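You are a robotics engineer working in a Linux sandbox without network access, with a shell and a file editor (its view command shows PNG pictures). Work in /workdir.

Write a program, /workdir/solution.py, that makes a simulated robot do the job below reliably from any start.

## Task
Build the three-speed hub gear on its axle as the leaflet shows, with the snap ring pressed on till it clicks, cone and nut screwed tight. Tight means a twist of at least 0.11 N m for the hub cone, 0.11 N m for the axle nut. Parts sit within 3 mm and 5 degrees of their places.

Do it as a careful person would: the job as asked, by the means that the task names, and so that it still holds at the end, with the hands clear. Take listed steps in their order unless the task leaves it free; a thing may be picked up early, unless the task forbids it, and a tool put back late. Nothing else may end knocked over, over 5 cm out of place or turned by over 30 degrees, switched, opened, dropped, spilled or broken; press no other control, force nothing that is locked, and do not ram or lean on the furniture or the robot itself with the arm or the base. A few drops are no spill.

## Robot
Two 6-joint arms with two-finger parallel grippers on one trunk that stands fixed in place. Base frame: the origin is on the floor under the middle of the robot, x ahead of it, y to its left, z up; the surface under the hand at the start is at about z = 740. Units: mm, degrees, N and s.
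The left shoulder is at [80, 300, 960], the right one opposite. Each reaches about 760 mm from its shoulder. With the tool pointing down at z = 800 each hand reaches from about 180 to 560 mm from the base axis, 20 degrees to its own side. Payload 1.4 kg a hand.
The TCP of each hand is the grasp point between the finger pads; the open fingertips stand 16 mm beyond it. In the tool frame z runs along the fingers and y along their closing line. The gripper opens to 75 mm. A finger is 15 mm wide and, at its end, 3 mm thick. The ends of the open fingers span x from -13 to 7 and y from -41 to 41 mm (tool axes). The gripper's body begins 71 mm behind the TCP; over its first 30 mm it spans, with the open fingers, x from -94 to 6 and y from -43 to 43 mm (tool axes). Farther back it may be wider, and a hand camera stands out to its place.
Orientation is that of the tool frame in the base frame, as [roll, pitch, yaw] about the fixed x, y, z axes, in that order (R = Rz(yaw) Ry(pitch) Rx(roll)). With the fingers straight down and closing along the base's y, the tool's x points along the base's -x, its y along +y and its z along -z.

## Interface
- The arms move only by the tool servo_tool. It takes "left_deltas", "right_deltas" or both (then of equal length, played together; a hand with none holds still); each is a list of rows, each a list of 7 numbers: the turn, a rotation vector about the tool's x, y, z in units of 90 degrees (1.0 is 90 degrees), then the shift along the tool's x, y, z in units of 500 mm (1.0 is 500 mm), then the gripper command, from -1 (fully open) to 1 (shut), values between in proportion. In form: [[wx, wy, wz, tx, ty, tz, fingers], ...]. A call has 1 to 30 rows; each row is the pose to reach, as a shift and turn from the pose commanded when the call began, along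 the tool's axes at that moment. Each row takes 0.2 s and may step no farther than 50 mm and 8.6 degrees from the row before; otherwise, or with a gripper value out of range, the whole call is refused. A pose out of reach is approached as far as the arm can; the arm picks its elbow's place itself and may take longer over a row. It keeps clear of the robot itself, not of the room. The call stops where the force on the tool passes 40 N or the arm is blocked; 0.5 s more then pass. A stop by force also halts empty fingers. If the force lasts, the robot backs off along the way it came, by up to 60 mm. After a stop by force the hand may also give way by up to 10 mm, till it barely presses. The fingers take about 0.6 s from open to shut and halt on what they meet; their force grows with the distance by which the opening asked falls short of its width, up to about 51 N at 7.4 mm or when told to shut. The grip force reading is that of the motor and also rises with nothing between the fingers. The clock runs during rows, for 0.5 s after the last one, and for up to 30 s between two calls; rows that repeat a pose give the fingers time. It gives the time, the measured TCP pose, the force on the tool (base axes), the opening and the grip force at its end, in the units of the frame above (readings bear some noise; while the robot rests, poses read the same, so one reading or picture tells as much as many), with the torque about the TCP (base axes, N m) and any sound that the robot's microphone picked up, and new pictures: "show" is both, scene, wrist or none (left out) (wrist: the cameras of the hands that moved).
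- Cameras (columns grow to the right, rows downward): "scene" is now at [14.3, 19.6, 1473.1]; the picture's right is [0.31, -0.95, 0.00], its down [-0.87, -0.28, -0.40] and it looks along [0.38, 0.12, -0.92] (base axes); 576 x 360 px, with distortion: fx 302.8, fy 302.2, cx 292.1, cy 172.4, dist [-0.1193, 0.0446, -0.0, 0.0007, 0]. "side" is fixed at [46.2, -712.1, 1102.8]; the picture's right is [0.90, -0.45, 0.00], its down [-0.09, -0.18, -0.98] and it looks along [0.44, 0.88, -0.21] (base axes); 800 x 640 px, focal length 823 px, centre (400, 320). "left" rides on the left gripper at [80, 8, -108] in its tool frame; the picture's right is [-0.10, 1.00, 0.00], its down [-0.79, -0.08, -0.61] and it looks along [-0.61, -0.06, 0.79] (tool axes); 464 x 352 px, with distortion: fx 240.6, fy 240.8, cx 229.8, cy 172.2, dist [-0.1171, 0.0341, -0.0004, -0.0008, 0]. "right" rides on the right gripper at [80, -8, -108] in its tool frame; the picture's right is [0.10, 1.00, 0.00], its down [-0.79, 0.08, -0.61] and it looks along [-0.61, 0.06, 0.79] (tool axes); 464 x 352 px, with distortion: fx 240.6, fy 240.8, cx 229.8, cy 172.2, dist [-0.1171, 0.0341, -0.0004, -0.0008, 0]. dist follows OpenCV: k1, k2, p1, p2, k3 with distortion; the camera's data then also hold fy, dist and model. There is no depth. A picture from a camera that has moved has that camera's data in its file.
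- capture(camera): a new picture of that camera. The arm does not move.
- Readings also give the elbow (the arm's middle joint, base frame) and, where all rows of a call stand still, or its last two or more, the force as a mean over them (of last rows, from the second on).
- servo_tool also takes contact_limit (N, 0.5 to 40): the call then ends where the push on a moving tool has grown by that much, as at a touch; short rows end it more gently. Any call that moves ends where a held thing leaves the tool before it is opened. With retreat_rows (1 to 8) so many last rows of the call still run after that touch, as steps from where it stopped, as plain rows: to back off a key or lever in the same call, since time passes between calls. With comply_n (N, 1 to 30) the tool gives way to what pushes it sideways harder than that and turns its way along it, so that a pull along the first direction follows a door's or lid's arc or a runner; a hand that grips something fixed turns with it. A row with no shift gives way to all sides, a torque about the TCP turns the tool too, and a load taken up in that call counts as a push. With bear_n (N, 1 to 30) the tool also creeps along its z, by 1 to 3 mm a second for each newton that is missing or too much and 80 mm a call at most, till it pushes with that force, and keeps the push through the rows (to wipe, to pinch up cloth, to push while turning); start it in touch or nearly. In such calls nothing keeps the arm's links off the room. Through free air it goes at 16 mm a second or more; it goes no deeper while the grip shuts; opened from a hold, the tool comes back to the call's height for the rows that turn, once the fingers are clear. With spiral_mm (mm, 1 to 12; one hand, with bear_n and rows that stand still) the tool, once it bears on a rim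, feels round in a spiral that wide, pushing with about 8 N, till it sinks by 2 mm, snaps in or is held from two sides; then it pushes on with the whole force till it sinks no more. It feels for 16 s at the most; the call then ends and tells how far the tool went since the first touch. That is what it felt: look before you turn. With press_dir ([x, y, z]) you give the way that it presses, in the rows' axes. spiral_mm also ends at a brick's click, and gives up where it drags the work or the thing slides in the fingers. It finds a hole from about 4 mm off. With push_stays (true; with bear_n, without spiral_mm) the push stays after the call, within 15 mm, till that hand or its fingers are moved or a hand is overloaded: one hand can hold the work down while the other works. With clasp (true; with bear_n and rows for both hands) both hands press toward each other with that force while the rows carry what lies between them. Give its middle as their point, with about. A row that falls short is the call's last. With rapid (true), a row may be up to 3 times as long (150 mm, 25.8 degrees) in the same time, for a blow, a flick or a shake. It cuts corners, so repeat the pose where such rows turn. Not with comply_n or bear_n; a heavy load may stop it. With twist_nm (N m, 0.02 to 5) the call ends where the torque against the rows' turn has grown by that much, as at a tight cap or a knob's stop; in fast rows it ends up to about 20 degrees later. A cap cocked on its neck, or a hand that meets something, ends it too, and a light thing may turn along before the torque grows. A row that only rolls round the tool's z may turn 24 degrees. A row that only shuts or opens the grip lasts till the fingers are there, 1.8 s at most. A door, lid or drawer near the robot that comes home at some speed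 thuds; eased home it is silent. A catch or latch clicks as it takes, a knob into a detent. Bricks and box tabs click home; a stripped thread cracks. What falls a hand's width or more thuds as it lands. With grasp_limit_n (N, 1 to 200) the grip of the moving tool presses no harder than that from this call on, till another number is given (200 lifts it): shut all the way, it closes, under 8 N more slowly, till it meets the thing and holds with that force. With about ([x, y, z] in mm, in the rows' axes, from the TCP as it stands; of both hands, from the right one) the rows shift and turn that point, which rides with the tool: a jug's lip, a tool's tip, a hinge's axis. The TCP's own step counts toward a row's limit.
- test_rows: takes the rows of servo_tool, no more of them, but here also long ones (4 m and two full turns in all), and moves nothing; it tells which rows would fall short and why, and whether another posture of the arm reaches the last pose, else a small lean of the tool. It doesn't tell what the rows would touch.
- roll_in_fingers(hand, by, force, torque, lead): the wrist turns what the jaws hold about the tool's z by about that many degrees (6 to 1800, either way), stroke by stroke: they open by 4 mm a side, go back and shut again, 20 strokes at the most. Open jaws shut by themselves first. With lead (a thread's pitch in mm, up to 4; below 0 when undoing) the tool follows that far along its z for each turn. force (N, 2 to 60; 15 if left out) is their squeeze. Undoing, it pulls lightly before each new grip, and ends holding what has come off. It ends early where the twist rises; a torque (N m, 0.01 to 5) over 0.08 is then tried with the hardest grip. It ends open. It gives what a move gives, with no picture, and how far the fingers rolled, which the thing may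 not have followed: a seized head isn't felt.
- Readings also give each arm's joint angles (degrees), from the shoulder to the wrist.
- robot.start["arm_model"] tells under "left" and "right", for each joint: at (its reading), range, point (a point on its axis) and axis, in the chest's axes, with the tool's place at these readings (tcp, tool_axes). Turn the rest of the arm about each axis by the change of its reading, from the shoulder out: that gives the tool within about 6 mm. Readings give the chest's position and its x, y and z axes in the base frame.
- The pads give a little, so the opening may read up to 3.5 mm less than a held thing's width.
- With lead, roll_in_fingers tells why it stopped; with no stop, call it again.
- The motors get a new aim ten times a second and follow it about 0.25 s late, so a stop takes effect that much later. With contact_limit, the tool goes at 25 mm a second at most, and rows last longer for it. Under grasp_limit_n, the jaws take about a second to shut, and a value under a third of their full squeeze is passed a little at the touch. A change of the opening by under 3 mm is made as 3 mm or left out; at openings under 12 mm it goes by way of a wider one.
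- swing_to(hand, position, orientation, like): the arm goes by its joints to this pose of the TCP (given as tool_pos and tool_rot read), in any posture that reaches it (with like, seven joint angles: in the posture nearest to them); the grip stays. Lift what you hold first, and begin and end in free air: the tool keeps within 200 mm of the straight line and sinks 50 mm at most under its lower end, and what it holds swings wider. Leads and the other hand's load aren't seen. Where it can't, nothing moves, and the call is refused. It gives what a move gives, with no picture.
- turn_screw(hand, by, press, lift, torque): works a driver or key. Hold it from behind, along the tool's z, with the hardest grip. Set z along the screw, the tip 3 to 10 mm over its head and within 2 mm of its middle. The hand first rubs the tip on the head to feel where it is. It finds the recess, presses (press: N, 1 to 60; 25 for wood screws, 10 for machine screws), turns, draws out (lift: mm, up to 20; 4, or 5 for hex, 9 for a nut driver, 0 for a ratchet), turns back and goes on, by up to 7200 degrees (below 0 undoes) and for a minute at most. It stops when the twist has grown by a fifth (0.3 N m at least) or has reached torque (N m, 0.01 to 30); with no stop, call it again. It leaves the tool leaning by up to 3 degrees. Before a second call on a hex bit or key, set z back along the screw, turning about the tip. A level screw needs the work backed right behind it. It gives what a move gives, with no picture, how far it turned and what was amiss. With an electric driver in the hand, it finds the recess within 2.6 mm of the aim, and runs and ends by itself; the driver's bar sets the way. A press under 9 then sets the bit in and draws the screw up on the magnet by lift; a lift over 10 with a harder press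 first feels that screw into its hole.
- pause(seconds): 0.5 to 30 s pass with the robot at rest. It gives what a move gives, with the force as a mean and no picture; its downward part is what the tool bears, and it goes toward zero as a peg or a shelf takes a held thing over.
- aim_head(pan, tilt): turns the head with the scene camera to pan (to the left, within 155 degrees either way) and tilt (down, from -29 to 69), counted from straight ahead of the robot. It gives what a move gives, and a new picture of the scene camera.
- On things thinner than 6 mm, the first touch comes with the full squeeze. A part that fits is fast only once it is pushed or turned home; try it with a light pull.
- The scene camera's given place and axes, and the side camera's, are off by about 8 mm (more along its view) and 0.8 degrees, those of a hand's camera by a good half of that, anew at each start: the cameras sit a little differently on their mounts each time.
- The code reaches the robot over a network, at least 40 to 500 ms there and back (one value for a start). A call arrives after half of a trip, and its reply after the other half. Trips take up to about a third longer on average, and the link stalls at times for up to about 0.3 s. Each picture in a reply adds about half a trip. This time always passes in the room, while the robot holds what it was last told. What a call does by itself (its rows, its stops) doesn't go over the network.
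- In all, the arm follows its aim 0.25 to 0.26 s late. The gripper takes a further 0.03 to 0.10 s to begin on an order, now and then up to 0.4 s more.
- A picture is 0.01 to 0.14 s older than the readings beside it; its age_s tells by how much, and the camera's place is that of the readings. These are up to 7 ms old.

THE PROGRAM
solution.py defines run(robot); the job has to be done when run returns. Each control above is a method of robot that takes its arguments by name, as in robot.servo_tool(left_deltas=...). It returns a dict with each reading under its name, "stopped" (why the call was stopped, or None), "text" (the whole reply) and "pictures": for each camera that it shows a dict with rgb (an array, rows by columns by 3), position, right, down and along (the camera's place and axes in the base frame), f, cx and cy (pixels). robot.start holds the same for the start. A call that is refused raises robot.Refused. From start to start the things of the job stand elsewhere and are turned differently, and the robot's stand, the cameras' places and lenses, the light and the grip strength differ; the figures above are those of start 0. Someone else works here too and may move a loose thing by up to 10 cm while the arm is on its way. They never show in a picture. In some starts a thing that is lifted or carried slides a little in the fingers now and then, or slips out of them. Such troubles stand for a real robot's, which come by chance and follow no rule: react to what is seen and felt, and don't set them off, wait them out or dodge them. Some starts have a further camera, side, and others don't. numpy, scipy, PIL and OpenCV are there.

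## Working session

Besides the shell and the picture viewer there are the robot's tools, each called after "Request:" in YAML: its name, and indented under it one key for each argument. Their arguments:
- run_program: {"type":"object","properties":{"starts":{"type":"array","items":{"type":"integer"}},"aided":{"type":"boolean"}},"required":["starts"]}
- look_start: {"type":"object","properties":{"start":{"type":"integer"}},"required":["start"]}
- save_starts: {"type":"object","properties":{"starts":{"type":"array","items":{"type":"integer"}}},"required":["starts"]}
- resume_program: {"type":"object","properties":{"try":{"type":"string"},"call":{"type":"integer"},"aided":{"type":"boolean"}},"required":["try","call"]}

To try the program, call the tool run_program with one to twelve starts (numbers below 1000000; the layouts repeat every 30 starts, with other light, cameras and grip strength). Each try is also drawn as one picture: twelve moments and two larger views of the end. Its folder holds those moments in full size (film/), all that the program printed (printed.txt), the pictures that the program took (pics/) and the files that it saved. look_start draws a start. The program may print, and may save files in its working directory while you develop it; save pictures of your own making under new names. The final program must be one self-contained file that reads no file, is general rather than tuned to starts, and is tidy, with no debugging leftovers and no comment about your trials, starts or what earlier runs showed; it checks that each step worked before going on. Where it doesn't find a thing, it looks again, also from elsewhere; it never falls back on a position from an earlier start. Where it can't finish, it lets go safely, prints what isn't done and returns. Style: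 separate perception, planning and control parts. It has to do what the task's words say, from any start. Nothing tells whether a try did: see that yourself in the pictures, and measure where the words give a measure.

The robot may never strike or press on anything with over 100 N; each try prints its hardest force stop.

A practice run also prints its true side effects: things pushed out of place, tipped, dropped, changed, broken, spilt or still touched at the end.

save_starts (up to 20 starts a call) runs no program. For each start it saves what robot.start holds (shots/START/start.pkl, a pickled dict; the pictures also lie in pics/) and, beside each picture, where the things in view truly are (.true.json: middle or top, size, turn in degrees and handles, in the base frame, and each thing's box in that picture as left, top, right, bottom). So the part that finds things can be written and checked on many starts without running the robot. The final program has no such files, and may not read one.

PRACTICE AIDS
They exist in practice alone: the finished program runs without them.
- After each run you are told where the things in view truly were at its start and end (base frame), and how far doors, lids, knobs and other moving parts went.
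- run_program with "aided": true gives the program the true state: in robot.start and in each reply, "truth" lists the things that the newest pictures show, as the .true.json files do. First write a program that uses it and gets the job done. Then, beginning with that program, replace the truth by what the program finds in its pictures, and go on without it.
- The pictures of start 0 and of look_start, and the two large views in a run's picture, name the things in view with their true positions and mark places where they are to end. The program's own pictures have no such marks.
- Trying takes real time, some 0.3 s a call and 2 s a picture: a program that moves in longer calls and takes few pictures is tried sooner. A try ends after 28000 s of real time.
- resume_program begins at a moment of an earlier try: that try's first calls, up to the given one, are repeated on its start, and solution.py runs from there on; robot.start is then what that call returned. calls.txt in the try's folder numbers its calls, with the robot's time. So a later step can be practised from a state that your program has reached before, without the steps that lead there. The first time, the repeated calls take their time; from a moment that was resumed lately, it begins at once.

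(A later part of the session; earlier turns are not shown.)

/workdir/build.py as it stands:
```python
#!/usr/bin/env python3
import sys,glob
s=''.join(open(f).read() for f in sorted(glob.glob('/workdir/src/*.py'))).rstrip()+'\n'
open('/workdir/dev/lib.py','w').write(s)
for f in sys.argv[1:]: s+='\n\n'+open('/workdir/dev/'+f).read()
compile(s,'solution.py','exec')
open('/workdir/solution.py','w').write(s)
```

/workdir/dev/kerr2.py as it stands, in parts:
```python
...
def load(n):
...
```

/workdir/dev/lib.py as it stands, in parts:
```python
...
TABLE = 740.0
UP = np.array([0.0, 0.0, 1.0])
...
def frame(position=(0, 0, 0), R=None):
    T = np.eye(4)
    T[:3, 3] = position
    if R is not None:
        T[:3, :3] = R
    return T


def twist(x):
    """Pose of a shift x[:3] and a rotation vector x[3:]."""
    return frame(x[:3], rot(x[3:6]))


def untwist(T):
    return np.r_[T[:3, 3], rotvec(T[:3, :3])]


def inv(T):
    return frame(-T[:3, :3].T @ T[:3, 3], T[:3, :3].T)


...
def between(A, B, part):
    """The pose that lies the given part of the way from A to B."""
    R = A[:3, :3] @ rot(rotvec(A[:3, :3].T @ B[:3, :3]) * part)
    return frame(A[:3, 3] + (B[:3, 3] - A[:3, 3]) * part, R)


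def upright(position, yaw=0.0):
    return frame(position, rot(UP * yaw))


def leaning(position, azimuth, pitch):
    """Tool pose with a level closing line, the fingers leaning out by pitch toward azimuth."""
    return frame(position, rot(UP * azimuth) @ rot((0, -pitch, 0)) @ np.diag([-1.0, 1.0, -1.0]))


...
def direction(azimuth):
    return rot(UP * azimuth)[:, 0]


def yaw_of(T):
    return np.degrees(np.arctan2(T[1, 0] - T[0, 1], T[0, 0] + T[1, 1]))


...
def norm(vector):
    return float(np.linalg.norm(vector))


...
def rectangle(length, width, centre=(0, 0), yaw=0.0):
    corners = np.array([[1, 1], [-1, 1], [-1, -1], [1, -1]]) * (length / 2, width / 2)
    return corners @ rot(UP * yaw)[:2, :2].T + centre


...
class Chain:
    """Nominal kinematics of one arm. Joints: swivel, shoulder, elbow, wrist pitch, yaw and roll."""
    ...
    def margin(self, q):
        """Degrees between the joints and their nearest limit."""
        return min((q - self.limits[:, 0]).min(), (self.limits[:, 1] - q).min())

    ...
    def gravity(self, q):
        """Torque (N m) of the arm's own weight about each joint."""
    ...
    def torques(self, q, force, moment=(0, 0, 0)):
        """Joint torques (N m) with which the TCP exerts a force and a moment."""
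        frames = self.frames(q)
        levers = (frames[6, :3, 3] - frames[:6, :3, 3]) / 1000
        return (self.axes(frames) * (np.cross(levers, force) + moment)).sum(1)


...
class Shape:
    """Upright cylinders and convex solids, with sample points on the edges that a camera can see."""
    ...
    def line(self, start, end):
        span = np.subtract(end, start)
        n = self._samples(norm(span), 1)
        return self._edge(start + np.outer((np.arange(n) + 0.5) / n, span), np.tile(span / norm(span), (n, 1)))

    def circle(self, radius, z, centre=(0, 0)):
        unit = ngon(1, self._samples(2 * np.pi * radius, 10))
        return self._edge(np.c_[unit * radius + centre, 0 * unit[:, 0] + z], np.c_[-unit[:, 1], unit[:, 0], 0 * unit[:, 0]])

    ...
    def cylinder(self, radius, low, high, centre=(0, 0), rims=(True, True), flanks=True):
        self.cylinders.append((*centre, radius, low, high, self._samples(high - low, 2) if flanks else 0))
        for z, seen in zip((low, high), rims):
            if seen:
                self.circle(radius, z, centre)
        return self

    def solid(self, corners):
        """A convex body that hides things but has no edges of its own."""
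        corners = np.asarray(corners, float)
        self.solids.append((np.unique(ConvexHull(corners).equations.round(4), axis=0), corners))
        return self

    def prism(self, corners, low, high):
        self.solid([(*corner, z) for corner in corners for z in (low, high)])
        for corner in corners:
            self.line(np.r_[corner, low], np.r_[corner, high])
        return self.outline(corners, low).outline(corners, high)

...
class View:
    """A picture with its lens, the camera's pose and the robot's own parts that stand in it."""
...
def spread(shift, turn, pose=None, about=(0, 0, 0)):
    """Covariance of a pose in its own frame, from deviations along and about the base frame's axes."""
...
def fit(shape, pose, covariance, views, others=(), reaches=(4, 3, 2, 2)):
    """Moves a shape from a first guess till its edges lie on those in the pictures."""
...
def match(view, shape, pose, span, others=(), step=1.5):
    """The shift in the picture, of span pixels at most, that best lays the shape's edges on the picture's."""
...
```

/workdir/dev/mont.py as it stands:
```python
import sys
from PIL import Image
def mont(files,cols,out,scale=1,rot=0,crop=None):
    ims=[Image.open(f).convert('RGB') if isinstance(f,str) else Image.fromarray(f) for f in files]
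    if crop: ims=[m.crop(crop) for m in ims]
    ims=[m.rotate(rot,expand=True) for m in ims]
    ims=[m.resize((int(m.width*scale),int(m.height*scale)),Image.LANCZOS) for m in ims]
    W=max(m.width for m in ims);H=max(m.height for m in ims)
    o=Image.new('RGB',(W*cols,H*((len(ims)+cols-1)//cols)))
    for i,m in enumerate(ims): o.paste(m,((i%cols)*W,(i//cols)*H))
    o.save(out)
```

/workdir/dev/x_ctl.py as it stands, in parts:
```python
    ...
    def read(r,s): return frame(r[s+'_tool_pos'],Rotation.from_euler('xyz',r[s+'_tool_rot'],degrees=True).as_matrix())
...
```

View /workdir/pics/a.png

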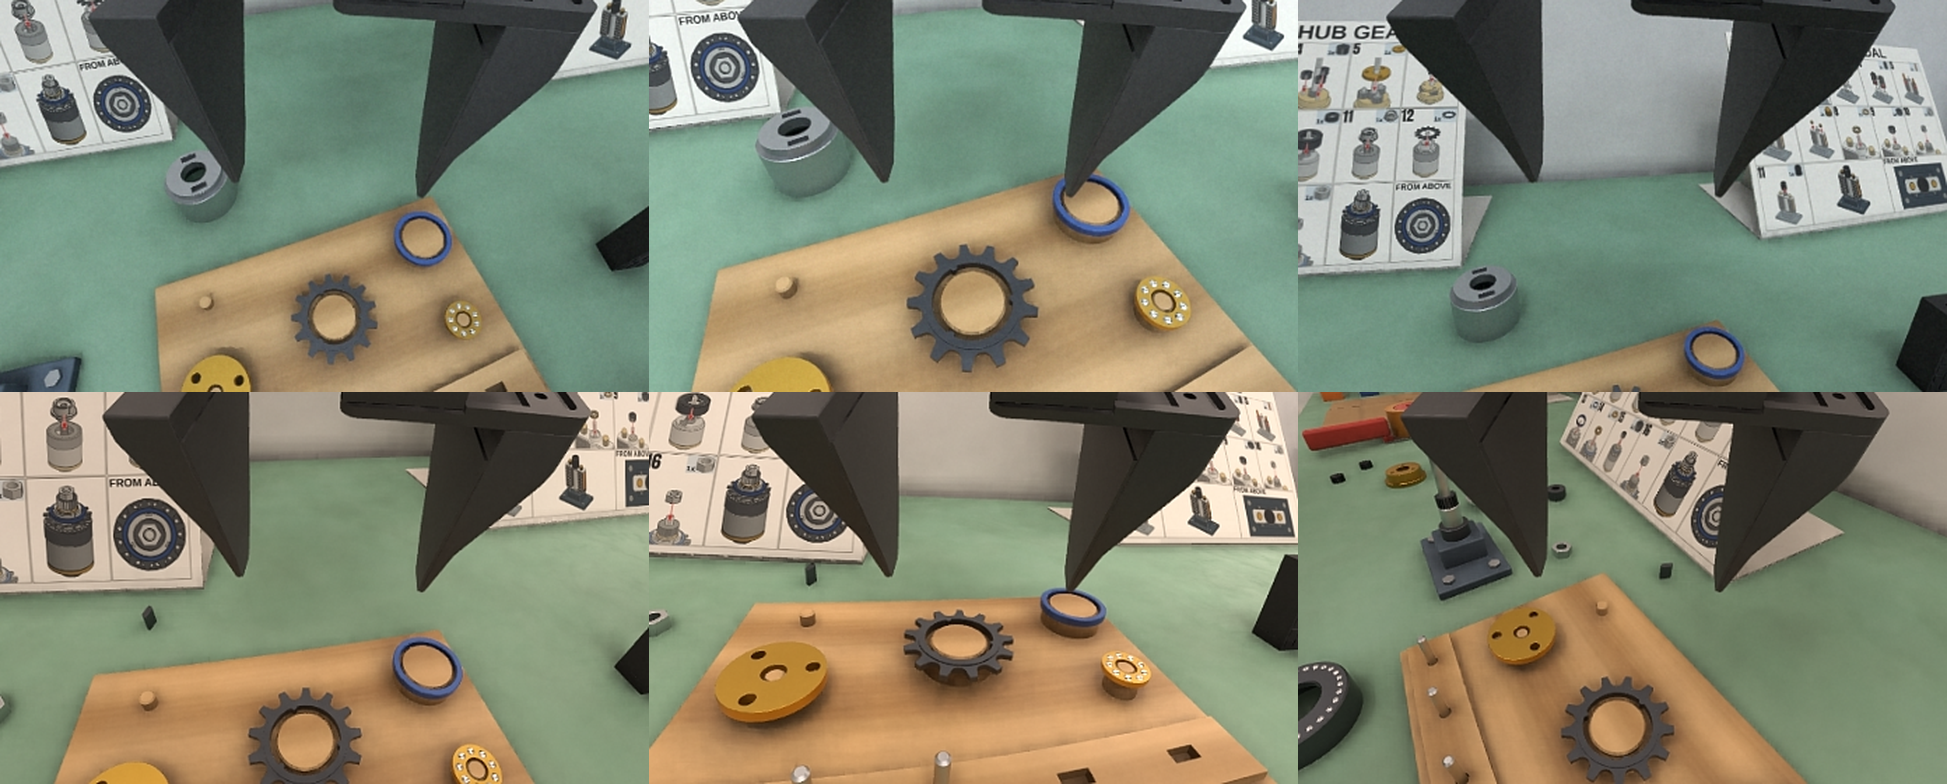

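```bash
cd /workdir; cat > src/32_models.py <<'E'
def mirrored(points, opening):
    """Points of one finger (y counted from its pad), placed on both fingers."""
    return [(np.array(points, float) + (0, opening / 2, 0)) * (1, side, 1) for side in (1, -1)]


def finger_outline(opening):
    """The edges of the fingers that the hand's own camera sees."""
    shape = Shape(2)
    for chain in ([(4.87, 0, 16.45), (4.87, 3.34, 16.45), (5.57, 7.77, -11.25), (5.51, 23.16, -48)],
                  [(5.58, 3.36, -50), (4.87, 0, 16.45), (-5.98, 0, 14.33), (-20.68, 0.5, 0),
                   (-40.42, 1.86, -22), (-56.06, 2.78, -40)]):
        for points in mirrored(chain, opening):
            for start, end in zip(points, points[1:]):
                shape.line(start, end)
    return shape


def box(x, y, z):
    return list(itertools.product(x, y, z))


@functools.lru_cache(maxsize=None)
def hand_shape(opening, with_camera=True):
    """The gripper's bodies in the tool frame."""
    sections = [[(4.9, 0, 16.5), (4.9, 3.3, 16.5), (-6, 0, 14.3), (-6, 3.3, 14.3)],
                [(5.6, 1.4, -11), (5.6, 7.8, -11), (-31, 1.2, -11), (-31, 6, -11)],
                [(5.6, 3.3, -48), (5.6, 23.2, -48), (-64, 3.2, -48), (-64, 20, -48)]]
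    shape = Shape()
    for corners in (sections[0] + sections[1], sections[1] + sections[2], box((-92, 6), (3, 24), (-70, -48))):
        for finger in mirrored(corners, opening):
            shape.solid(finger)
    shape.solid(box((-94, 6), (-45, 45), (-130, -56)))
    if with_camera:
        shape.solid(box((0, 100), (-28, 28), (-132, -88)))
    return shape


FIXTURE = (Shape(2.5).prism(rectangle(64, 96), 0, 7.25).prism(rectangle(39.5, 39.5), 7.25, 28.2)
           .cylinder(12.76, 28.2, 40.8).cylinder(8.6, 40.8, 59).cylinder(8.57, 59, 69.6, rims=(False, True))
           .cylinder(4.67, 69.6, 145, rims=(False, False)).circle(3.66, 146.7))
for bolt in rectangle(40.1, 74.3):
    FIXTURE.circle(4.9, 11.45, bolt)


E
cat > src/45_calibration.py <<'E'
# ---------------------------------------------------------------------------
# Perception: where the hands and their cameras truly are
# ---------------------------------------------------------------------------

Posture = collections.namedtuple("Posture", "joints lag")
Sighting = collections.namedtuple("Sighting", "body posture landmark seen weight")


class Body:
    """One arm as it truly is: joint offsets, sag, backlash, and the camera's seat on the hand."""

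    EXPECTED = np.array([[0] * 6, [0, 0.1, 0.1, 0.4, 0.4, 0.4], [-0.06] * 6, [0] * 6], float).ravel()
    DEVIATION = np.array([[1.5, 1.5, 2, 3, 3, 3], [0.01, 0.1, 0.1, 0.4, 0.4, 0.4], [0.06] * 6,
                          [2, 2, 2, 0.5, 0.5, 0.5]]).ravel()

    def __init__(self, chain, mount):
        self.chain = chain
        self.mount = mount
        self.errors = self.EXPECTED.copy()

    def _terms(self, posture):
        return np.array([np.ones(6), self.chain.gravity(posture.joints), np.tanh(posture.lag / 0.15)])

    def _bend(self, posture):
        return (self._terms(posture) * self.errors[:18].reshape(3, 6)).sum(0)

    def tool(self, posture):
        return self.chain.tool(posture.joints + self._bend(posture)) @ twist(self.errors[18:])

    def camera(self, posture):
        return self.tool(posture) @ self.mount

    def joints(self, tool, lag=np.zeros(6)):
        """The joint readings at which the tool truly has this pose."""
        true = self.chain.joints(tool @ inv(twist(self.errors[18:])))
        return true - self._bend(Posture(true - self.errors[:6], lag))

    def sensitivity(self, posture, pose):
        """How a pose that rides with the hand moves, in its own frame, with each error."""
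        frames = self.chain.frames(posture.joints + self._bend(posture))
        axes = np.r_[self.chain.axes(frames), frames[6, :3, :3].T]
        pivots = frames[[0, 1, 2, 3, 4, 5, 6, 6, 6], :3, 3]
        R = pose[:3, :3]
        turns = np.c_[np.radians(np.cross(axes, pose[:3, 3] - pivots)) @ R, axes @ R].T
        shifts = np.c_[axes[6:] @ R, np.zeros((3, 3))].T
        return np.hstack([turns[:, :6] * term for term in self._terms(posture)] + [shifts, turns[:, 6:]])

    def find_mount(self, pictures, opening):
        """Fits the camera's seat on the hand to the fingers in its pictures."""
        fingers = finger_outline(opening)
        views = [View(picture, self.mount) for picture in pictures]
        shift = np.median([match(view, fingers, np.eye(4), 27)[0] for view in views], axis=0)
        guess = frame(self.mount[:3, :2] @ shift * norm(self.mount[:3, 3]) / views[0].focal[0])
        for view in views:
            view.slack = 0.05
        found = fit(fingers, guess, spread(5, 0.5, about=self.mount[:3, 3]), views, reaches=(8, 6, 4, 3, 2, 2))
        self.mount = inv(found.pose) @ self.mount
        return found.score


class Calibration:
    """Adjusts the arms' errors and the places of landmarks on the table to all sightings."""

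    UNMODELLED = np.diag([0.4] * 3 + [0.1] * 3) ** 2

    def __init__(self, bodies):
        self.bodies = bodies
        self.places = {}
        self.sightings = []

    def add(self, body, posture, landmark, camera, found):
        """Takes in a fit of a landmark, made with the camera assumed at the given pose."""
        self.places.setdefault(landmark, upright((*found.pose[:2, 3], TABLE), yaw_of(found.pose)))
        noise = np.linalg.inv(found.information / 3 + 1e-4 * np.eye(6)) + self.UNMODELLED
        weight = np.linalg.cholesky(np.linalg.inv(noise)).T
        self.sightings.append(Sighting(body, posture, landmark, inv(camera) @ found.pose, weight))

    def solve(self, rounds=3):
        size, names = len(Body.EXPECTED), list(self.places)
        first = size * len(self.bodies)
        prior = np.r_[np.tile(Body.DEVIATION, len(self.bodies)), np.full(3 * len(names), 100.0)] ** -2
        for _ in range(rounds):
            state = np.concatenate([body.errors - Body.EXPECTED for body in self.bodies] + [np.zeros(3 * len(names))])
            normal, pull = np.diag(prior), -prior * state
            for body, posture, landmark, seen, weight in self.sightings:
                pose, J = body.camera(posture) @ seen, np.zeros((6, len(prior)))
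                J[:, size * self.bodies.index(body) + np.arange(size)] = body.sensitivity(posture, pose)
                J[[0, 1, 5], first + 3 * names.index(landmark) + np.arange(3)] = -1
                misfit, J = weight @ untwist(inv(self.places[landmark]) @ pose), weight @ J
                trust = min(1, 3 / max(norm(misfit), 1e-6))
                normal += trust * J.T @ J
                pull -= trust * J.T @ misfit
            step = np.linalg.solve(normal, pull)
            for body, change in zip(self.bodies, step[:first].reshape(-1, size)):
                body.errors += change
            for name, (x, y, yaw) in zip(names, step[first:].reshape(-1, 3)):
                self.places[name] = self.places[name] @ upright((x, y, 0), yaw)


E
cat > src/60_arm.py <<'E'
# ---------------------------------------------------------------------------
# Control: one arm
# ---------------------------------------------------------------------------

class Setback(Exception):
    """A step did not go as planned; it may be tried again."""


def camera_pose(picture):
    axes = np.array([picture["right"], picture["down"], picture["along"]], float).T
    return frame(picture["position"], Rotation.from_matrix(axes).as_matrix())


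class Arm:
    """Moves one hand to true poses, making up for the friction and the softness of its joints."""

    FRICTION = np.array([0.1, 0.3, 0.25, 0.6, 0.55, 0.6])
    STIFFNESS = np.radians([250, 250, 300, 10, 10, 10])
    WIDE = 75.0

    def __init__(self, robot, side):
        self.robot, self.side = robot, side
        self.sign = 1 if side == "left" else -1
        self.chain = Chain(robot.start["arm_model"][side], np.array(robot.start["chest position"]))
        self.reply = robot.start
        self.commanded = self.reading
        self.body = Body(self.chain, inv(self.reading) @ camera_pose(robot.start["pictures"][side]))
        self.aim, self.lead, self.trim = self.chain.joints(self.reading), np.zeros(6), np.zeros(6)
        self.asked_opening = self.WIDE
        self.other = None

    @property
    def reading(self):
        R = Rotation.from_euler("xyz", self.reply[self.side + "_tool_rot"], degrees=True).as_matrix()
        return frame(self.reply[self.side + "_tool_pos"], R)

    @property
    def posture(self):
        joints = self.chain.joints(self.reading)
        return Posture(joints, self.chain.joints(self.commanded) - joints)

    @property
    def tool(self):
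        return self.body.tool(self.posture)

    @property
    def opening(self):
        return self.reply[self.side + "_opening"]

    def _take(self, reply):
        self.reply = self.other.reply = reply
        return reply

    def look(self):
        picture = self._take(self.robot.capture(camera=self.side))["pictures"][self.side]
        view = View(picture, self.body.camera(self.posture),
                    [(hand_shape(round(self.opening), False), self.tool),
                     (hand_shape(round(self.other.opening)), self.other.tool)])
        view.body, view.posture = self.body, self.posture
        return view

    def reset(self, joints):
        """Swings to the joint readings through free air, which also makes the commanded pose known."""
        goal = self.chain.tool(joints)
        angles = Rotation.from_matrix(goal[:3, :3]).as_euler("xyz", degrees=True)
        self._take(self.robot.swing_to(hand=self.side, position=goal[:3, 3].tolist(), orientation=angles.tolist()))
        self.commanded, self.aim, self.lead, self.trim = goal, joints, np.zeros(6), np.zeros(6)

    def _send(self, commands, **options):
        """Plays joint commands as rows."""
        poses = [self.commanded]
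        for goal in map(self.chain.tool, commands):
            step = untwist(inv(poses[-1]) @ goal)
            n, start = math.ceil(max(norm(step[:3]) / 45, norm(step[3:]) / 8, 1)), poses[-1]
            poses += [between(start, goal, (k + 1) / n) for k in range(n)]
        fingers = 1 - 2 * self.asked_opening / self.WIDE
        for first in range(1, len(poses), 30):
            chunk = poses[first:first + 30]
            steps = [untwist(inv(self.commanded) @ pose) for pose in chunk]
            rows = [[*(step[3:] / 90).tolist(), *(step[:3] / 500).tolist(), fingers] for step in steps]
            reply = self._take(self.robot.servo_tool(**{self.side + "_deltas": rows}, show="none", **options))
            self.commanded = chunk[-1]
            if reply["stopped"]:
                self.commanded = self.reading
                self.aim, self.lead, self.trim = self.chain.joints(self.reading), np.zeros(6), np.zeros(6)
                raise Setback(f"the {self.side} arm stopped: {reply['stopped']}")

    def follow(self, path, push=0.0, **options):
        """Runs through joint readings, one a row, and pushes down with so many newtons on the way."""
        commands = []
        for joints, force in zip(path, np.broadcast_to(push, len(path))):
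            step = joints + self.trim - self.aim
            self.lead = np.clip(self.lead + 6 * step, -self.FRICTION, self.FRICTION)
            self.aim = joints + self.trim
            commands.append(self.aim + self.lead + self.chain.torques(joints, -force * UP) / self.STIFFNESS)
        self._send(commands, **options)

    def swing(self, joints):
        """Moves by the joints, easing in and out."""
        start, self.trim = self.aim, np.zeros(6)
        n = math.ceil(np.abs(joints - start).max() / 4.5) + 2
        self.follow([start + (joints - start) * part for part in eased(n)])

    def glide(self, goal, speed=60.0):
        """Moves the tool along a straight line, at so many millimetres a second."""
        start, lag = self.body.tool(Posture(self.aim - self.trim, self.lead)), self.lead
        step = untwist(inv(start) @ goal)
        n = math.ceil(max(norm(step[:3]) / (0.2 * speed), norm(step[3:]) / 4)) + 1
        self.follow([self.body.joints(between(start, goal, part), lag) for part in eased(n)])

    def grip(self, opening, **options):
        self.asked_opening = float(np.clip(opening, 0, self.WIDE))
        self._send([self.chain.joints(self.commanded)] * 3, **options)


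def eased(n):
    parts = np.arange(1, n + 1) / n
    return parts - 0.7 * np.sin(2 * np.pi * parts) / (2 * np.pi)


E
cat > dev/x_sweep.py <<'E'
import pickle
np.set_printoptions(precision=2,suppress=True,linewidth=200)
def run(robot):
    arms=[Arm(robot,s) for s in('left','right')];arms[0].other,arms[1].other=arms[::-1];LOG=[]
    def at(a,sw,r,z,p):
        az=-a.sign*sw;return a.chain.joints(leaning(np.r_[a.chain.base[:2]+direction(az)[:2]*r,z],az,p))
    for a in arms:a.reset(at(a,-15,340,960,0))
    for a in arms:
        for r,z,p,sws in((320,930,-22,(-25,10,40,70)),(440,930,12,(58,35,10,-20))):
            for sw in sws:
                q=at(a,sw,r,z,p);a.swing(q);v=a.look();LOG.append(('sweep',a.side,v.posture,a.reply))
                print(sw,a.chain.margin(q).round(),q-v.posture.joints,a.reply['clock'])
        a.swing(at(a,-25,340,960,0))
    print(a.reply['text'][:300])
    pickle.dump((robot.start,LOG),open('log.pkl','wb'))
E
./build.py x_sweep.py
```

```text
(no output)
```

Request:
run_program:
  starts: [0,8]

```text
start 0: the program crashed; ended at 4 s after 4 calls; force stops 0; side effects: none; picture: runs/011_start0/film.png
truly, at the start (base frame, mm): planet cage middle [369.0, 134.0, 749.0], turned -79.0 degrees; pinion pin middle [384.0, -37.0, 764.0], turned -88.0 degrees; planet pinion middle [455.0, 141.0, 745.0], turned 22.0 degrees; pinion pin middle [385.0, -77.0, 764.0], turned -88.0 degrees; planet pinion middle [498.0, 298.0, 745.0], turned 144.0 degrees; pinion pin middle [387.0, -117.0, 764.0], turned -88.0 degrees; planet pinion middle [307.0, 232.0, 745.0], turned 96.0 degrees; cage plate middle [441.0, -50.0, 762.0], turned -48.0 degrees; sliding clutch middle [444.0, 341.0, 749.0], turned 67.0 degrees; gear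 ring middle [308.0, 426.0, 760.0], turned -89.0 degrees; clutch spring middle [626.0, -198.0, 749.0], turned -124.0 degrees; pawl middle [251.0, -50.0, 747.0], turned -121.0 degrees; pawl middle [488.0, 14.0, 742.0], turned 155.0 degrees; ball ring middle [590.0, 136.0, 750.0], turned -142.0 degrees; sprocket driver middle [613.0, 18.0, 754.0], turned 65.0 degrees; sprocket middle [464.0, -134.0, 762.0], turned -78.0 degrees
truly, at the end (base frame, mm): planet cage middle [369.0, 134.0, 749.0], turned -79.0 degrees; pinion pin middle [384.0, -37.0, 764.0], turned -88.0 degrees; planet pinion middle [455.0, 141.0, 745.0], turned 22.0 degrees; pinion pin middle [385.0, -77.0, 764.0], turned -88.0 degrees; planet pinion middle [498.0, 298.0, 745.0], turned 144.0 degrees; pinion pin middle [387.0, -117.0, 764.0], turned -88.0 degrees; planet pinion middle [307.0, 232.0, 745.0], turned 96.0 degrees; cage plate middle [441.0, -50.0, 762.0], turned -48.0 degrees; sliding clutch middle [444.0, 341.0, 749.0], turned 67.0 degrees; gear ring middle [308.0, 426.0, 760.0], turned -89.0 degrees; clutch spring middle [626.0, -198.0, 749.0], turned -124.0 degrees; pawl middle [251.0, -50.0, 747.0], turned -121.0 degrees; pawl middle [488.0, 14.0, 742.0], turned 155.0 degrees; ball ring middle [590.0, 136.0, 750.0], turned -142.0 degrees; sprocket driver middle [613.0, 18.0, 754.0], turned 65.0 degrees; sprocket middle [464.0, -134.0, 762.0], turned -78.0 degrees
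Traceback (most recent call last):
  File "solution.py", line 727, in run
    q=at(a,sw,r,z,p);a.swing(q);v=a.look();LOG.append(('sweep',a.side,v.posture,a.reply))
                                  ~~~~~~^^
  File "solution.py", line 652, in look
    view = View(picture, self.body.camera(self.posture),
                                          ^^^^^^^^^^^^
  File "solution.py", line 635, in posture
    joints = self.chain.joints(self.reading)
                               ^^^^^^^^^^^^
  File "solution.py", line 630, in reading
    R = Rotation.from_euler("xyz", self.reply[self.side + "_tool_rot"], degrees=True).as_matrix()
                                   ~~~~~~~~~~^^^^^^^^^^^^^^^^^^^^^^^^^
KeyError: 'left_tool_rot'

start 8: the program crashed; ended at 4 s after 4 calls; force stops 0; side effects: none; picture: runs/011_start8/film.png
truly, at the start (base frame, mm): planet cage middle [535.0, -372.0, 749.0], turned -19.0 degrees; pinion pin middle [350.0, -369.0, 764.0], turned -126.0 degrees; planet pinion middle [732.0, -333.0, 745.0], turned -147.0 degrees; pinion pin middle [326.0, -401.0, 764.0], turned -126.0 degrees; planet pinion middle [592.0, -65.0, 745.0], turned 75.0 degrees; pinion pin middle [303.0, -434.0, 764.0], turned -126.0 degrees; planet pinion middle [515.0, -284.0, 745.0], turned 19.0 degrees; cage plate middle [387.0, -415.0, 762.0], turned -86.0 degrees; sliding clutch middle [453.0, -54.0, 749.0], turned -139.0 degrees; gear ring middle [265.0, -308.0, 760.0], turned 153.0 degrees; clutch spring middle [365.0, -262.0, 749.0], turned -97.0 degrees; pawl middle [139.0, -460.0, 747.0], turned 128.0 degrees; pawl middle [197.0, -424.0, 747.0], turned -7.0 degrees; ball ring middle [540.0, -129.0, 750.0], turned 180.0 degrees; sprocket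 driver middle [661.0, -116.0, 754.0], turned -35.0 degrees; sprocket middle [353.0, -495.0, 762.0], turned -116.0 degrees
truly, at the end (base frame, mm): planet cage middle [535.0, -372.0, 749.0], turned -19.0 degrees; pinion pin middle [350.0, -369.0, 764.0], turned -126.0 degrees; planet pinion middle [732.0, -333.0, 745.0], turned -147.0 degrees; pinion pin middle [326.0, -401.0, 764.0], turned -126.0 degrees; planet pinion middle [592.0, -65.0, 745.0], turned 75.0 degrees; pinion pin middle [303.0, -434.0, 764.0], turned -126.0 degrees; planet pinion middle [515.0, -284.0, 745.0], turned 19.0 degrees; cage plate middle [387.0, -415.0, 762.0], turned -86.0 degrees; sliding clutch middle [453.0, -54.0, 749.0], turned -139.0 degrees; gear ring middle [265.0, -308.0, 760.0], turned 153.0 degrees; clutch spring middle [365.0, -262.0, 749.0], turned -97.0 degrees; pawl middle [139.0, -460.0, 747.0], turned 128.0 degrees; pawl middle [197.0, -424.0, 747.0], turned -7.0 degrees; ball ring middle [540.0, -129.0, 750.0], turned 180.0 degrees; sprocket driver middle [661.0, -116.0, 754.0], turned -35.0 degrees; sprocket middle [353.0, -495.0, 762.0], turned -116.0 degrees
Traceback (most recent call last):
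  File "solution.py", line 727, in run
    q=at(a,sw,r,z,p);a.swing(q);v=a.look();LOG.append(('sweep',a.side,v.posture,a.reply))
                                  ~~~~~~^^
  File "solution.py", line 652, in look
    view = View(picture, self.body.camera(self.posture),
                                          ^^^^^^^^^^^^
  File "solution.py", line 635, in posture
    joints = self.chain.joints(self.reading)
                               ^^^^^^^^^^^^
  File "solution.py", line 630, in reading
    R = Rotation.from_euler("xyz", self.reply[self.side + "_tool_rot"], degrees=True).as_matrix()
                                   ~~~~~~~~~~^^^^^^^^^^^^^^^^^^^^^^^^^
KeyError: 'left_tool_rot'
```

```bash
cd /workdir; python3 - <<'E'
s=open('src/60_arm.py').read()
s=s.replace('''        picture = self._take(self.robot.capture(camera=self.side))["pictures"][self.side]
''','''        self._take(self.robot.pause(seconds=0.5))
        picture = self.robot.capture(camera=self.side)["pictures"][self.side]
''').replace("view.body, view.posture = self.body, self.posture","view.body, view.posture, view.picture = self.body, self.posture, picture")
open('src/60_arm.py','w').write(s)
E
sed -i "s/v.posture,a.reply))/tuple(v.posture),a.reply,v.picture))/" dev/x_sweep.py; ./build.py x_sweep.py; wc -l src/*
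```

```text
   13 src/00_head.py
  114 src/10_geometry.py
   83 src/20_kinematics.py
   92 src/30_shapes.py
   44 src/32_models.py
  151 src/40_vision.py
   99 src/45_calibration.py
  121 src/60_arm.py
  717 total
```

Request:
run_program:
  starts: [0]

```text
start 0: the program ran to its end; ended at 66 s after 52 calls; force stops 0; side effects: none; picture: runs/012_start0/film.png
truly, at the start (base frame, mm): planet cage middle [369.0, 134.0, 749.0], turned -79.0 degrees; pinion pin middle [384.0, -37.0, 764.0], turned -88.0 degrees; planet pinion middle [455.0, 141.0, 745.0], turned 22.0 degrees; pinion pin middle [385.0, -77.0, 764.0], turned -88.0 degrees; planet pinion middle [498.0, 298.0, 745.0], turned 144.0 degrees; pinion pin middle [387.0, -117.0, 764.0], turned -88.0 degrees; planet pinion middle [307.0, 232.0, 745.0], turned 96.0 degrees; cage plate middle [441.0, -50.0, 762.0], turned -48.0 degrees; sliding clutch middle [444.0, 341.0, 749.0], turned 67.0 degrees; gear ring middle [308.0, 426.0, 760.0], turned -89.0 degrees; clutch spring middle [626.0, -198.0, 749.0], turned -124.0 degrees; pawl middle [251.0, -50.0, 747.0], turned -121.0 degrees; pawl middle [488.0, 14.0, 742.0], turned 155.0 degrees; ball ring middle [590.0, 136.0, 750.0], turned -142.0 degrees; sprocket driver middle [613.0, 18.0, 754.0], turned 65.0 degrees; sprocket middle [464.0, -134.0, 762.0], turned -78.0 degrees
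truly, at the end (base frame, mm): planet cage middle [369.0, 134.0, 749.0], turned -79.0 degrees; pinion pin middle [384.0, -37.0, 764.0], turned -88.0 degrees; planet pinion middle [455.0, 141.0, 745.0], turned 22.0 degrees; pinion pin middle [385.0, -77.0, 764.0], turned -88.0 degrees; planet pinion middle [498.0, 298.0, 745.0], turned 144.0 degrees; pinion pin middle [387.0, -117.0, 764.0], turned -88.0 degrees; planet pinion middle [307.0, 232.0, 745.0], turned 96.0 degrees; cage plate middle [441.0, -50.0, 762.0], turned -48.0 degrees; sliding clutch middle [444.0, 341.0, 749.0], turned 67.0 degrees; gear ring middle [308.0, 426.0, 760.0], turned -89.0 degrees; clutch spring middle [626.0, -198.0, 749.0], turned -124.0 degrees; pawl middle [251.0, -50.0, 747.0], turned -121.0 degrees; pawl middle [488.0, 14.0, 742.0], turned 155.0 degrees; ball ring middle [590.0, 136.0, 750.0], turned -142.0 degrees; sprocket driver middle [613.0, 18.0, 754.0], turned 65.0 degrees; sprocket middle [464.0, -134.0, 762.0], turned -78.0 degrees
-25 -6.0 [ 3.27  6.86 -5.94  6.88 -0.03 -0.22] 4.9
10 -6.0 [ 4.58  5.07 -5.72  6.82  3.45  2.01] 9.3
40 -6.0 [ 4.98  1.45 -5.37  6.64  5.64  3.4 ] 13.4
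70 -6.0 [ 4.75 -2.46 -5.72  6.73  6.    3.75] 17.5
58 23.0 [ 5.37 -0.12 -7.03  7.9   7.96  0.26] 21.6
35 23.0 [ 5.15  3.2  -7.66  8.34  7.62  0.04] 25.6
10 23.0 [ 4.83  6.3  -7.73  8.4   5.26  0.12] 29.5
-20 23.0 [ 3.73  8.04 -8.3   8.46  1.26  0.11] 33.6
-25 -6.0 [-3.71  6.96 -5.68  7.12  0.06  0.46] 38.5
10 -6.0 [-4.84  5.52 -6.33  6.97 -3.34 -2.08] 42.8
40 -6.0 [-5.39  2.   -6.58  6.93 -5.92 -3.69] 46.9
70 -6.0 [-5.23 -2.69 -6.48  7.03 -6.44 -3.99] 51.3
58 23.0 [-14.91  -5.79  -7.25 -15.1   -7.01  -3.89] 54.4
35 23.0 [-14.64  -3.16  -2.22 -17.38 -17.57  -3.26] 58.3
10 23.0 [-15.34  -0.13   9.65 -22.25 -25.45  -1.51] 62.2
-20 23.0 [-45.36  -0.14   9.73 -22.33 -25.45  -1.53] 64.8
clock: 66.1
left_tool_pos: [376.9, 424.1, 970.1]
left_tool_rot: [179.5, 7.5, -158.4]
left_wrist_force: [1.1, -0.5, -0.5]
left_wrist_torque: [0.01, -0.03, 0.03]
left_opening: 75.0
left_gripper_force: 0.2
left_joint angles: [-21.2, 17.7, 0.0, 85.4, 69.3, 90.5, 0.4]
left_elbow: [153.1, 335.9, 1212.2]
r
```

```bash
cd /workdir/dev; python3 - <<'E'
from dv import *
st,L=pickle.load(open('../runs/012_start0/log.pkl','rb'))
ch=Chain(st['arm_model']['left'],np.array([0,0,960.]));print(ch.limits.T)
print(L[0][2][0])
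for z in(760,800,850,900,930,960,1000):
    out=[]
    for p in(-45,-35,-25,-10,0,15,30,45,60):
        R=[r for r in range(60,760,10) if ch.margin(ch.joints(leaning((60+r,300,z),0,p)))>3 and ch.joints(leaning((60+r,300,z),0,p))[2]>12]
        out.append(f'{p}:{R[0]}-{R[-1]}' if R else f'{p}:-')
    print(z,*out)
E
grep -rh -i "short" ../runs/*/printed.txt | cut -c1-250 | sort | uniq -c | sort -rn | head -5; cat base.py
```

```text
[[-172.99  -88.01    0.    -74.26  -87.6  -117.86]
 [ 148.01  117.99  161.26  101.74   88.4   118.14]]
[ 21.59  35.87  57.23 101.1    0.08   0.09]
760 -45:60-270 -35:60-320 -25:60-370 -10:60-440 0:70-480 15:130-550 30:200-610 45:260-670 60:330-710
800 -45:60-250 -35:60-300 -25:60-360 -10:60-440 0:60-480 15:100-540 30:180-610 45:250-670 60:310-710
850 -45:60-210 -35:60-270 -25:60-330 -10:60-410 0:60-470 15:60-530 30:80-600 45:200-660 60:300-710
900 -45:60-150 -35:60-210 -25:60-280 -10:60-380 0:60-440 15:60-510 30:60-580 45:120-650 60:190-710
930 -45:60-70 -35:60-140 -25:60-230 -10:60-350 0:60-420 15:60-500 30:60-570 45:100-640 60:180-700
960 -45:- -35:- -25:- -10:70-300 0:60-390 15:60-490 30:60-560 45:90-630 60:160-690
1000 -45:- -35:- -25:- -10:- 0:120-330 15:80-460 30:60-530 45:90-610 60:130-670
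      1 {'stopped': None, 'text': 'left hand would fall short: row 1 (row 1: joint 4 at its end (1 is at the shoulder); short by 326.0 mm and 0.0 degrees; no clear posture reaches the last pose from here)', 'left hand would fall short': 'row 1 (row 1: joint 
import numpy as np, cv2, pickle, json, time, os
from scipy.spatial.transform import Rotation as Rot
def rpy(a): return Rot.from_euler('xyz',a,degrees=True).as_matrix()
def rv(v): return Rot.from_rotvec(np.radians(v)).as_matrix()
def logR(R): return np.degrees(Rot.from_matrix(R).as_rotvec())
DOWN=np.diag([-1.,1,-1])
def down(yaw=0,pitch=0): return rv([0,0,yaw])@rv([0,-pitch,0])@DOWN
def camR(p): return np.array([p['right'],p['down'],p['along']],float).T
def K(p): return np.array([[p['f'],0,p['cx']],[0,p.get('fy',p['f']),p['cy']],[0,0,1.]])
def rays(p,uv):
    d=np.array(p.get('dist',[0]*5),float)
    n=cv2.undistortPoints(np.asarray(uv,float).reshape(-1,1,2),K(p),d).reshape(-1,2)
    return np.c_[n,np.ones(len(n))]@camR(p).T
def onplane(p,uv,z):
    r=rays(p,uv); o=np.array(p['position'],float)
    return o+r*((z-o[2])/r[:,2])[:,None]
def project(p,P):
    c=(np.atleast_2d(P)-np.array(p['position']))@camR(p)
    d=np.array(p.get('dist',[0]*5),float)
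    return cv2.projectPoints(c,np.zeros(3),np.zeros(3),K(p),d)[0].reshape(-1,2)
class Arm:
    def __init__(s,robot,side):
        s.r=robot;s.side=side;s.last=robot.start
        s.p,s.R=s.pose(); s.g=-1
    def pose(s): return np.array(s.last[s.side+'_tool_pos'],float),rpy(s.last[s.side+'_tool_rot'])
    def go(s,p=None,R=None,g=None,step=30,astep=8,hold=0,show='none',**kw):
        p=s.p if p is None else np.array(p,float); R=s.R if R is None else R
        if g is not None: s.g=g
        while True:
            d=s.R.T@(p-s.p); w=logR(s.R.T@R)
            n=int(max(1,np.ceil(np.linalg.norm(d)/step),np.ceil(np.linalg.norm(w)/astep)))
            m=min(n,30-hold)
            rows=[list(w*k/n/90)+list(d*k/n/500)+[s.g] for k in range(1,m+1)]
            rows+=rows[-1:]*hold
            s.last=s.r.servo_tool(**{s.side+'_deltas':[[float(x) for x in r] for r in rows]},show=show if m==n else 'none',**kw)
            s.p=s.p+s.R@d*m/n; s.R=s.R@rv(w*m/n)
            if s.last['stopped']:
                print('STOP',s.last['stopped']); s.p,s.R=s.pose(); break
            if m==n: break
        return s.last
```

```bash
cd /workdir; python3 - <<'E'
s=open('dev/x_sweep.py').read()
s=s.replace("((320,930,-22,(-25,10,40,70)),(440,930,12,(58,35,10,-20)))","((250,940,-8,(-40,0,35,70)),(390,930,2,(60,30,0,-30)),(480,920,18,(-20,5,25,45)))")
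s=s.replace("print(sw,a.chain.margin(q).round(),q-v.posture.joints,a.reply['clock'])","assert a.chain.margin(q)>2")
s=s.replace("    print(a.reply['text'][:300])\n","""    a.swing(at(a,-25,260,960,-25));print({k:v for k,v in a.reply.items() if 'left_' not in k and 'right_' not in k and k!='text'},a.reply['text'][:200])
""")
open('dev/x_sweep.py','w').write(s)
E
./build.py x_sweep.py
```

```text
(no output)
```

Request:
run_program:
  starts: [0]

```text
start 0: the program ran to its end; ended at 112 s after 77 calls; force stops 0; side effects: none; picture: runs/013_start0/film.png
truly, at the start (base frame, mm): planet cage middle [369.0, 134.0, 749.0], turned -79.0 degrees; pinion pin middle [384.0, -37.0, 764.0], turned -88.0 degrees; planet pinion middle [455.0, 141.0, 745.0], turned 22.0 degrees; pinion pin middle [385.0, -77.0, 764.0], turned -88.0 degrees; planet pinion middle [498.0, 298.0, 745.0], turned 144.0 degrees; pinion pin middle [387.0, -117.0, 764.0], turned -88.0 degrees; planet pinion middle [307.0, 232.0, 745.0], turned 96.0 degrees; cage plate middle [441.0, -50.0, 762.0], turned -48.0 degrees; sliding clutch middle [444.0, 341.0, 749.0], turned 67.0 degrees; gear ring middle [308.0, 426.0, 760.0], turned -89.0 degrees; clutch spring middle [626.0, -198.0, 749.0], turned -124.0 degrees; pawl middle [251.0, -50.0, 747.0], turned -121.0 degrees; pawl middle [488.0, 14.0, 742.0], turned 155.0 degrees; ball ring middle [590.0, 136.0, 750.0], turned -142.0 degrees; sprocket driver middle [613.0, 18.0, 754.0], turned 65.0 degrees; sprocket middle [464.0, -134.0, 762.0], turned -78.0 degrees
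truly, at the end (base frame, mm): planet cage middle [369.0, 134.0, 749.0], turned -79.0 degrees; pinion pin middle [384.0, -37.0, 764.0], turned -88.0 degrees; planet pinion middle [455.0, 141.0, 745.0], turned 22.0 degrees; pinion pin middle [385.0, -77.0, 764.0], turned -88.0 degrees; planet pinion middle [498.0, 298.0, 745.0], turned 144.0 degrees; pinion pin middle [387.0, -117.0, 764.0], turned -88.0 degrees; planet pinion middle [307.0, 232.0, 745.0], turned 96.0 degrees; cage plate middle [441.0, -50.0, 762.0], turned -48.0 degrees; sliding clutch middle [444.0, 341.0, 749.0], turned 67.0 degrees; gear ring middle [308.0, 426.0, 760.0], turned -89.0 degrees; clutch spring middle [626.0, -198.0, 749.0], turned -124.0 degrees; pawl middle [251.0, -50.0, 747.0], turned -121.0 degrees; pawl middle [488.0, 14.0, 742.0], turned 155.0 degrees; ball ring middle [590.0, 136.0, 750.0], turned -142.0 degrees; sprocket driver middle [613.0, 18.0, 754.0], turned 65.0 degrees; sprocket middle [464.0, -134.0, 762.0], turned -78.0 degrees
{'stopped': None, 'clock': 111.8, 'right hand out of reach, approached as far as the arm can': 'row 4 (row 4: joint 4 at its end (1 is at the shoulder); short by 9.0 mm and 4.0 degrees)', "right joints allow a turn about the tool's z of": [120.0, -120.0], 'chest position': [0.1, -0.2, 960.0], 'chest axes': [[1.0, 0.0, 0.0], [0.0, 1.0, 0.0], [0.0, 0.0, 1.0]], 'head pan, tilt': [18.0, 66.2], 'pictures': {}} clock: 111.8
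left_tool_pos: [365.4, 442.9, 960.5]
left_tool_rot: [179.8, -0.5, -154.8]
left_wrist_force: [1.3, 0.3, 0.3]
left_wrist_torque: [0.04, 0.01, 0.02]
left_opening: 75.0
left_gripper_force: 0.
```

```bash
cd /workdir; cd dev; python3 - <<'E'
from dv import *
st,L=pickle.load(open('../runs/013_start0/log.pkl','rb'))
mont([l[4]['rgb'] for l in L],4,'../pics/a.png',.8,180,(0,0,464,300))
E
```

```text
(no output)
```

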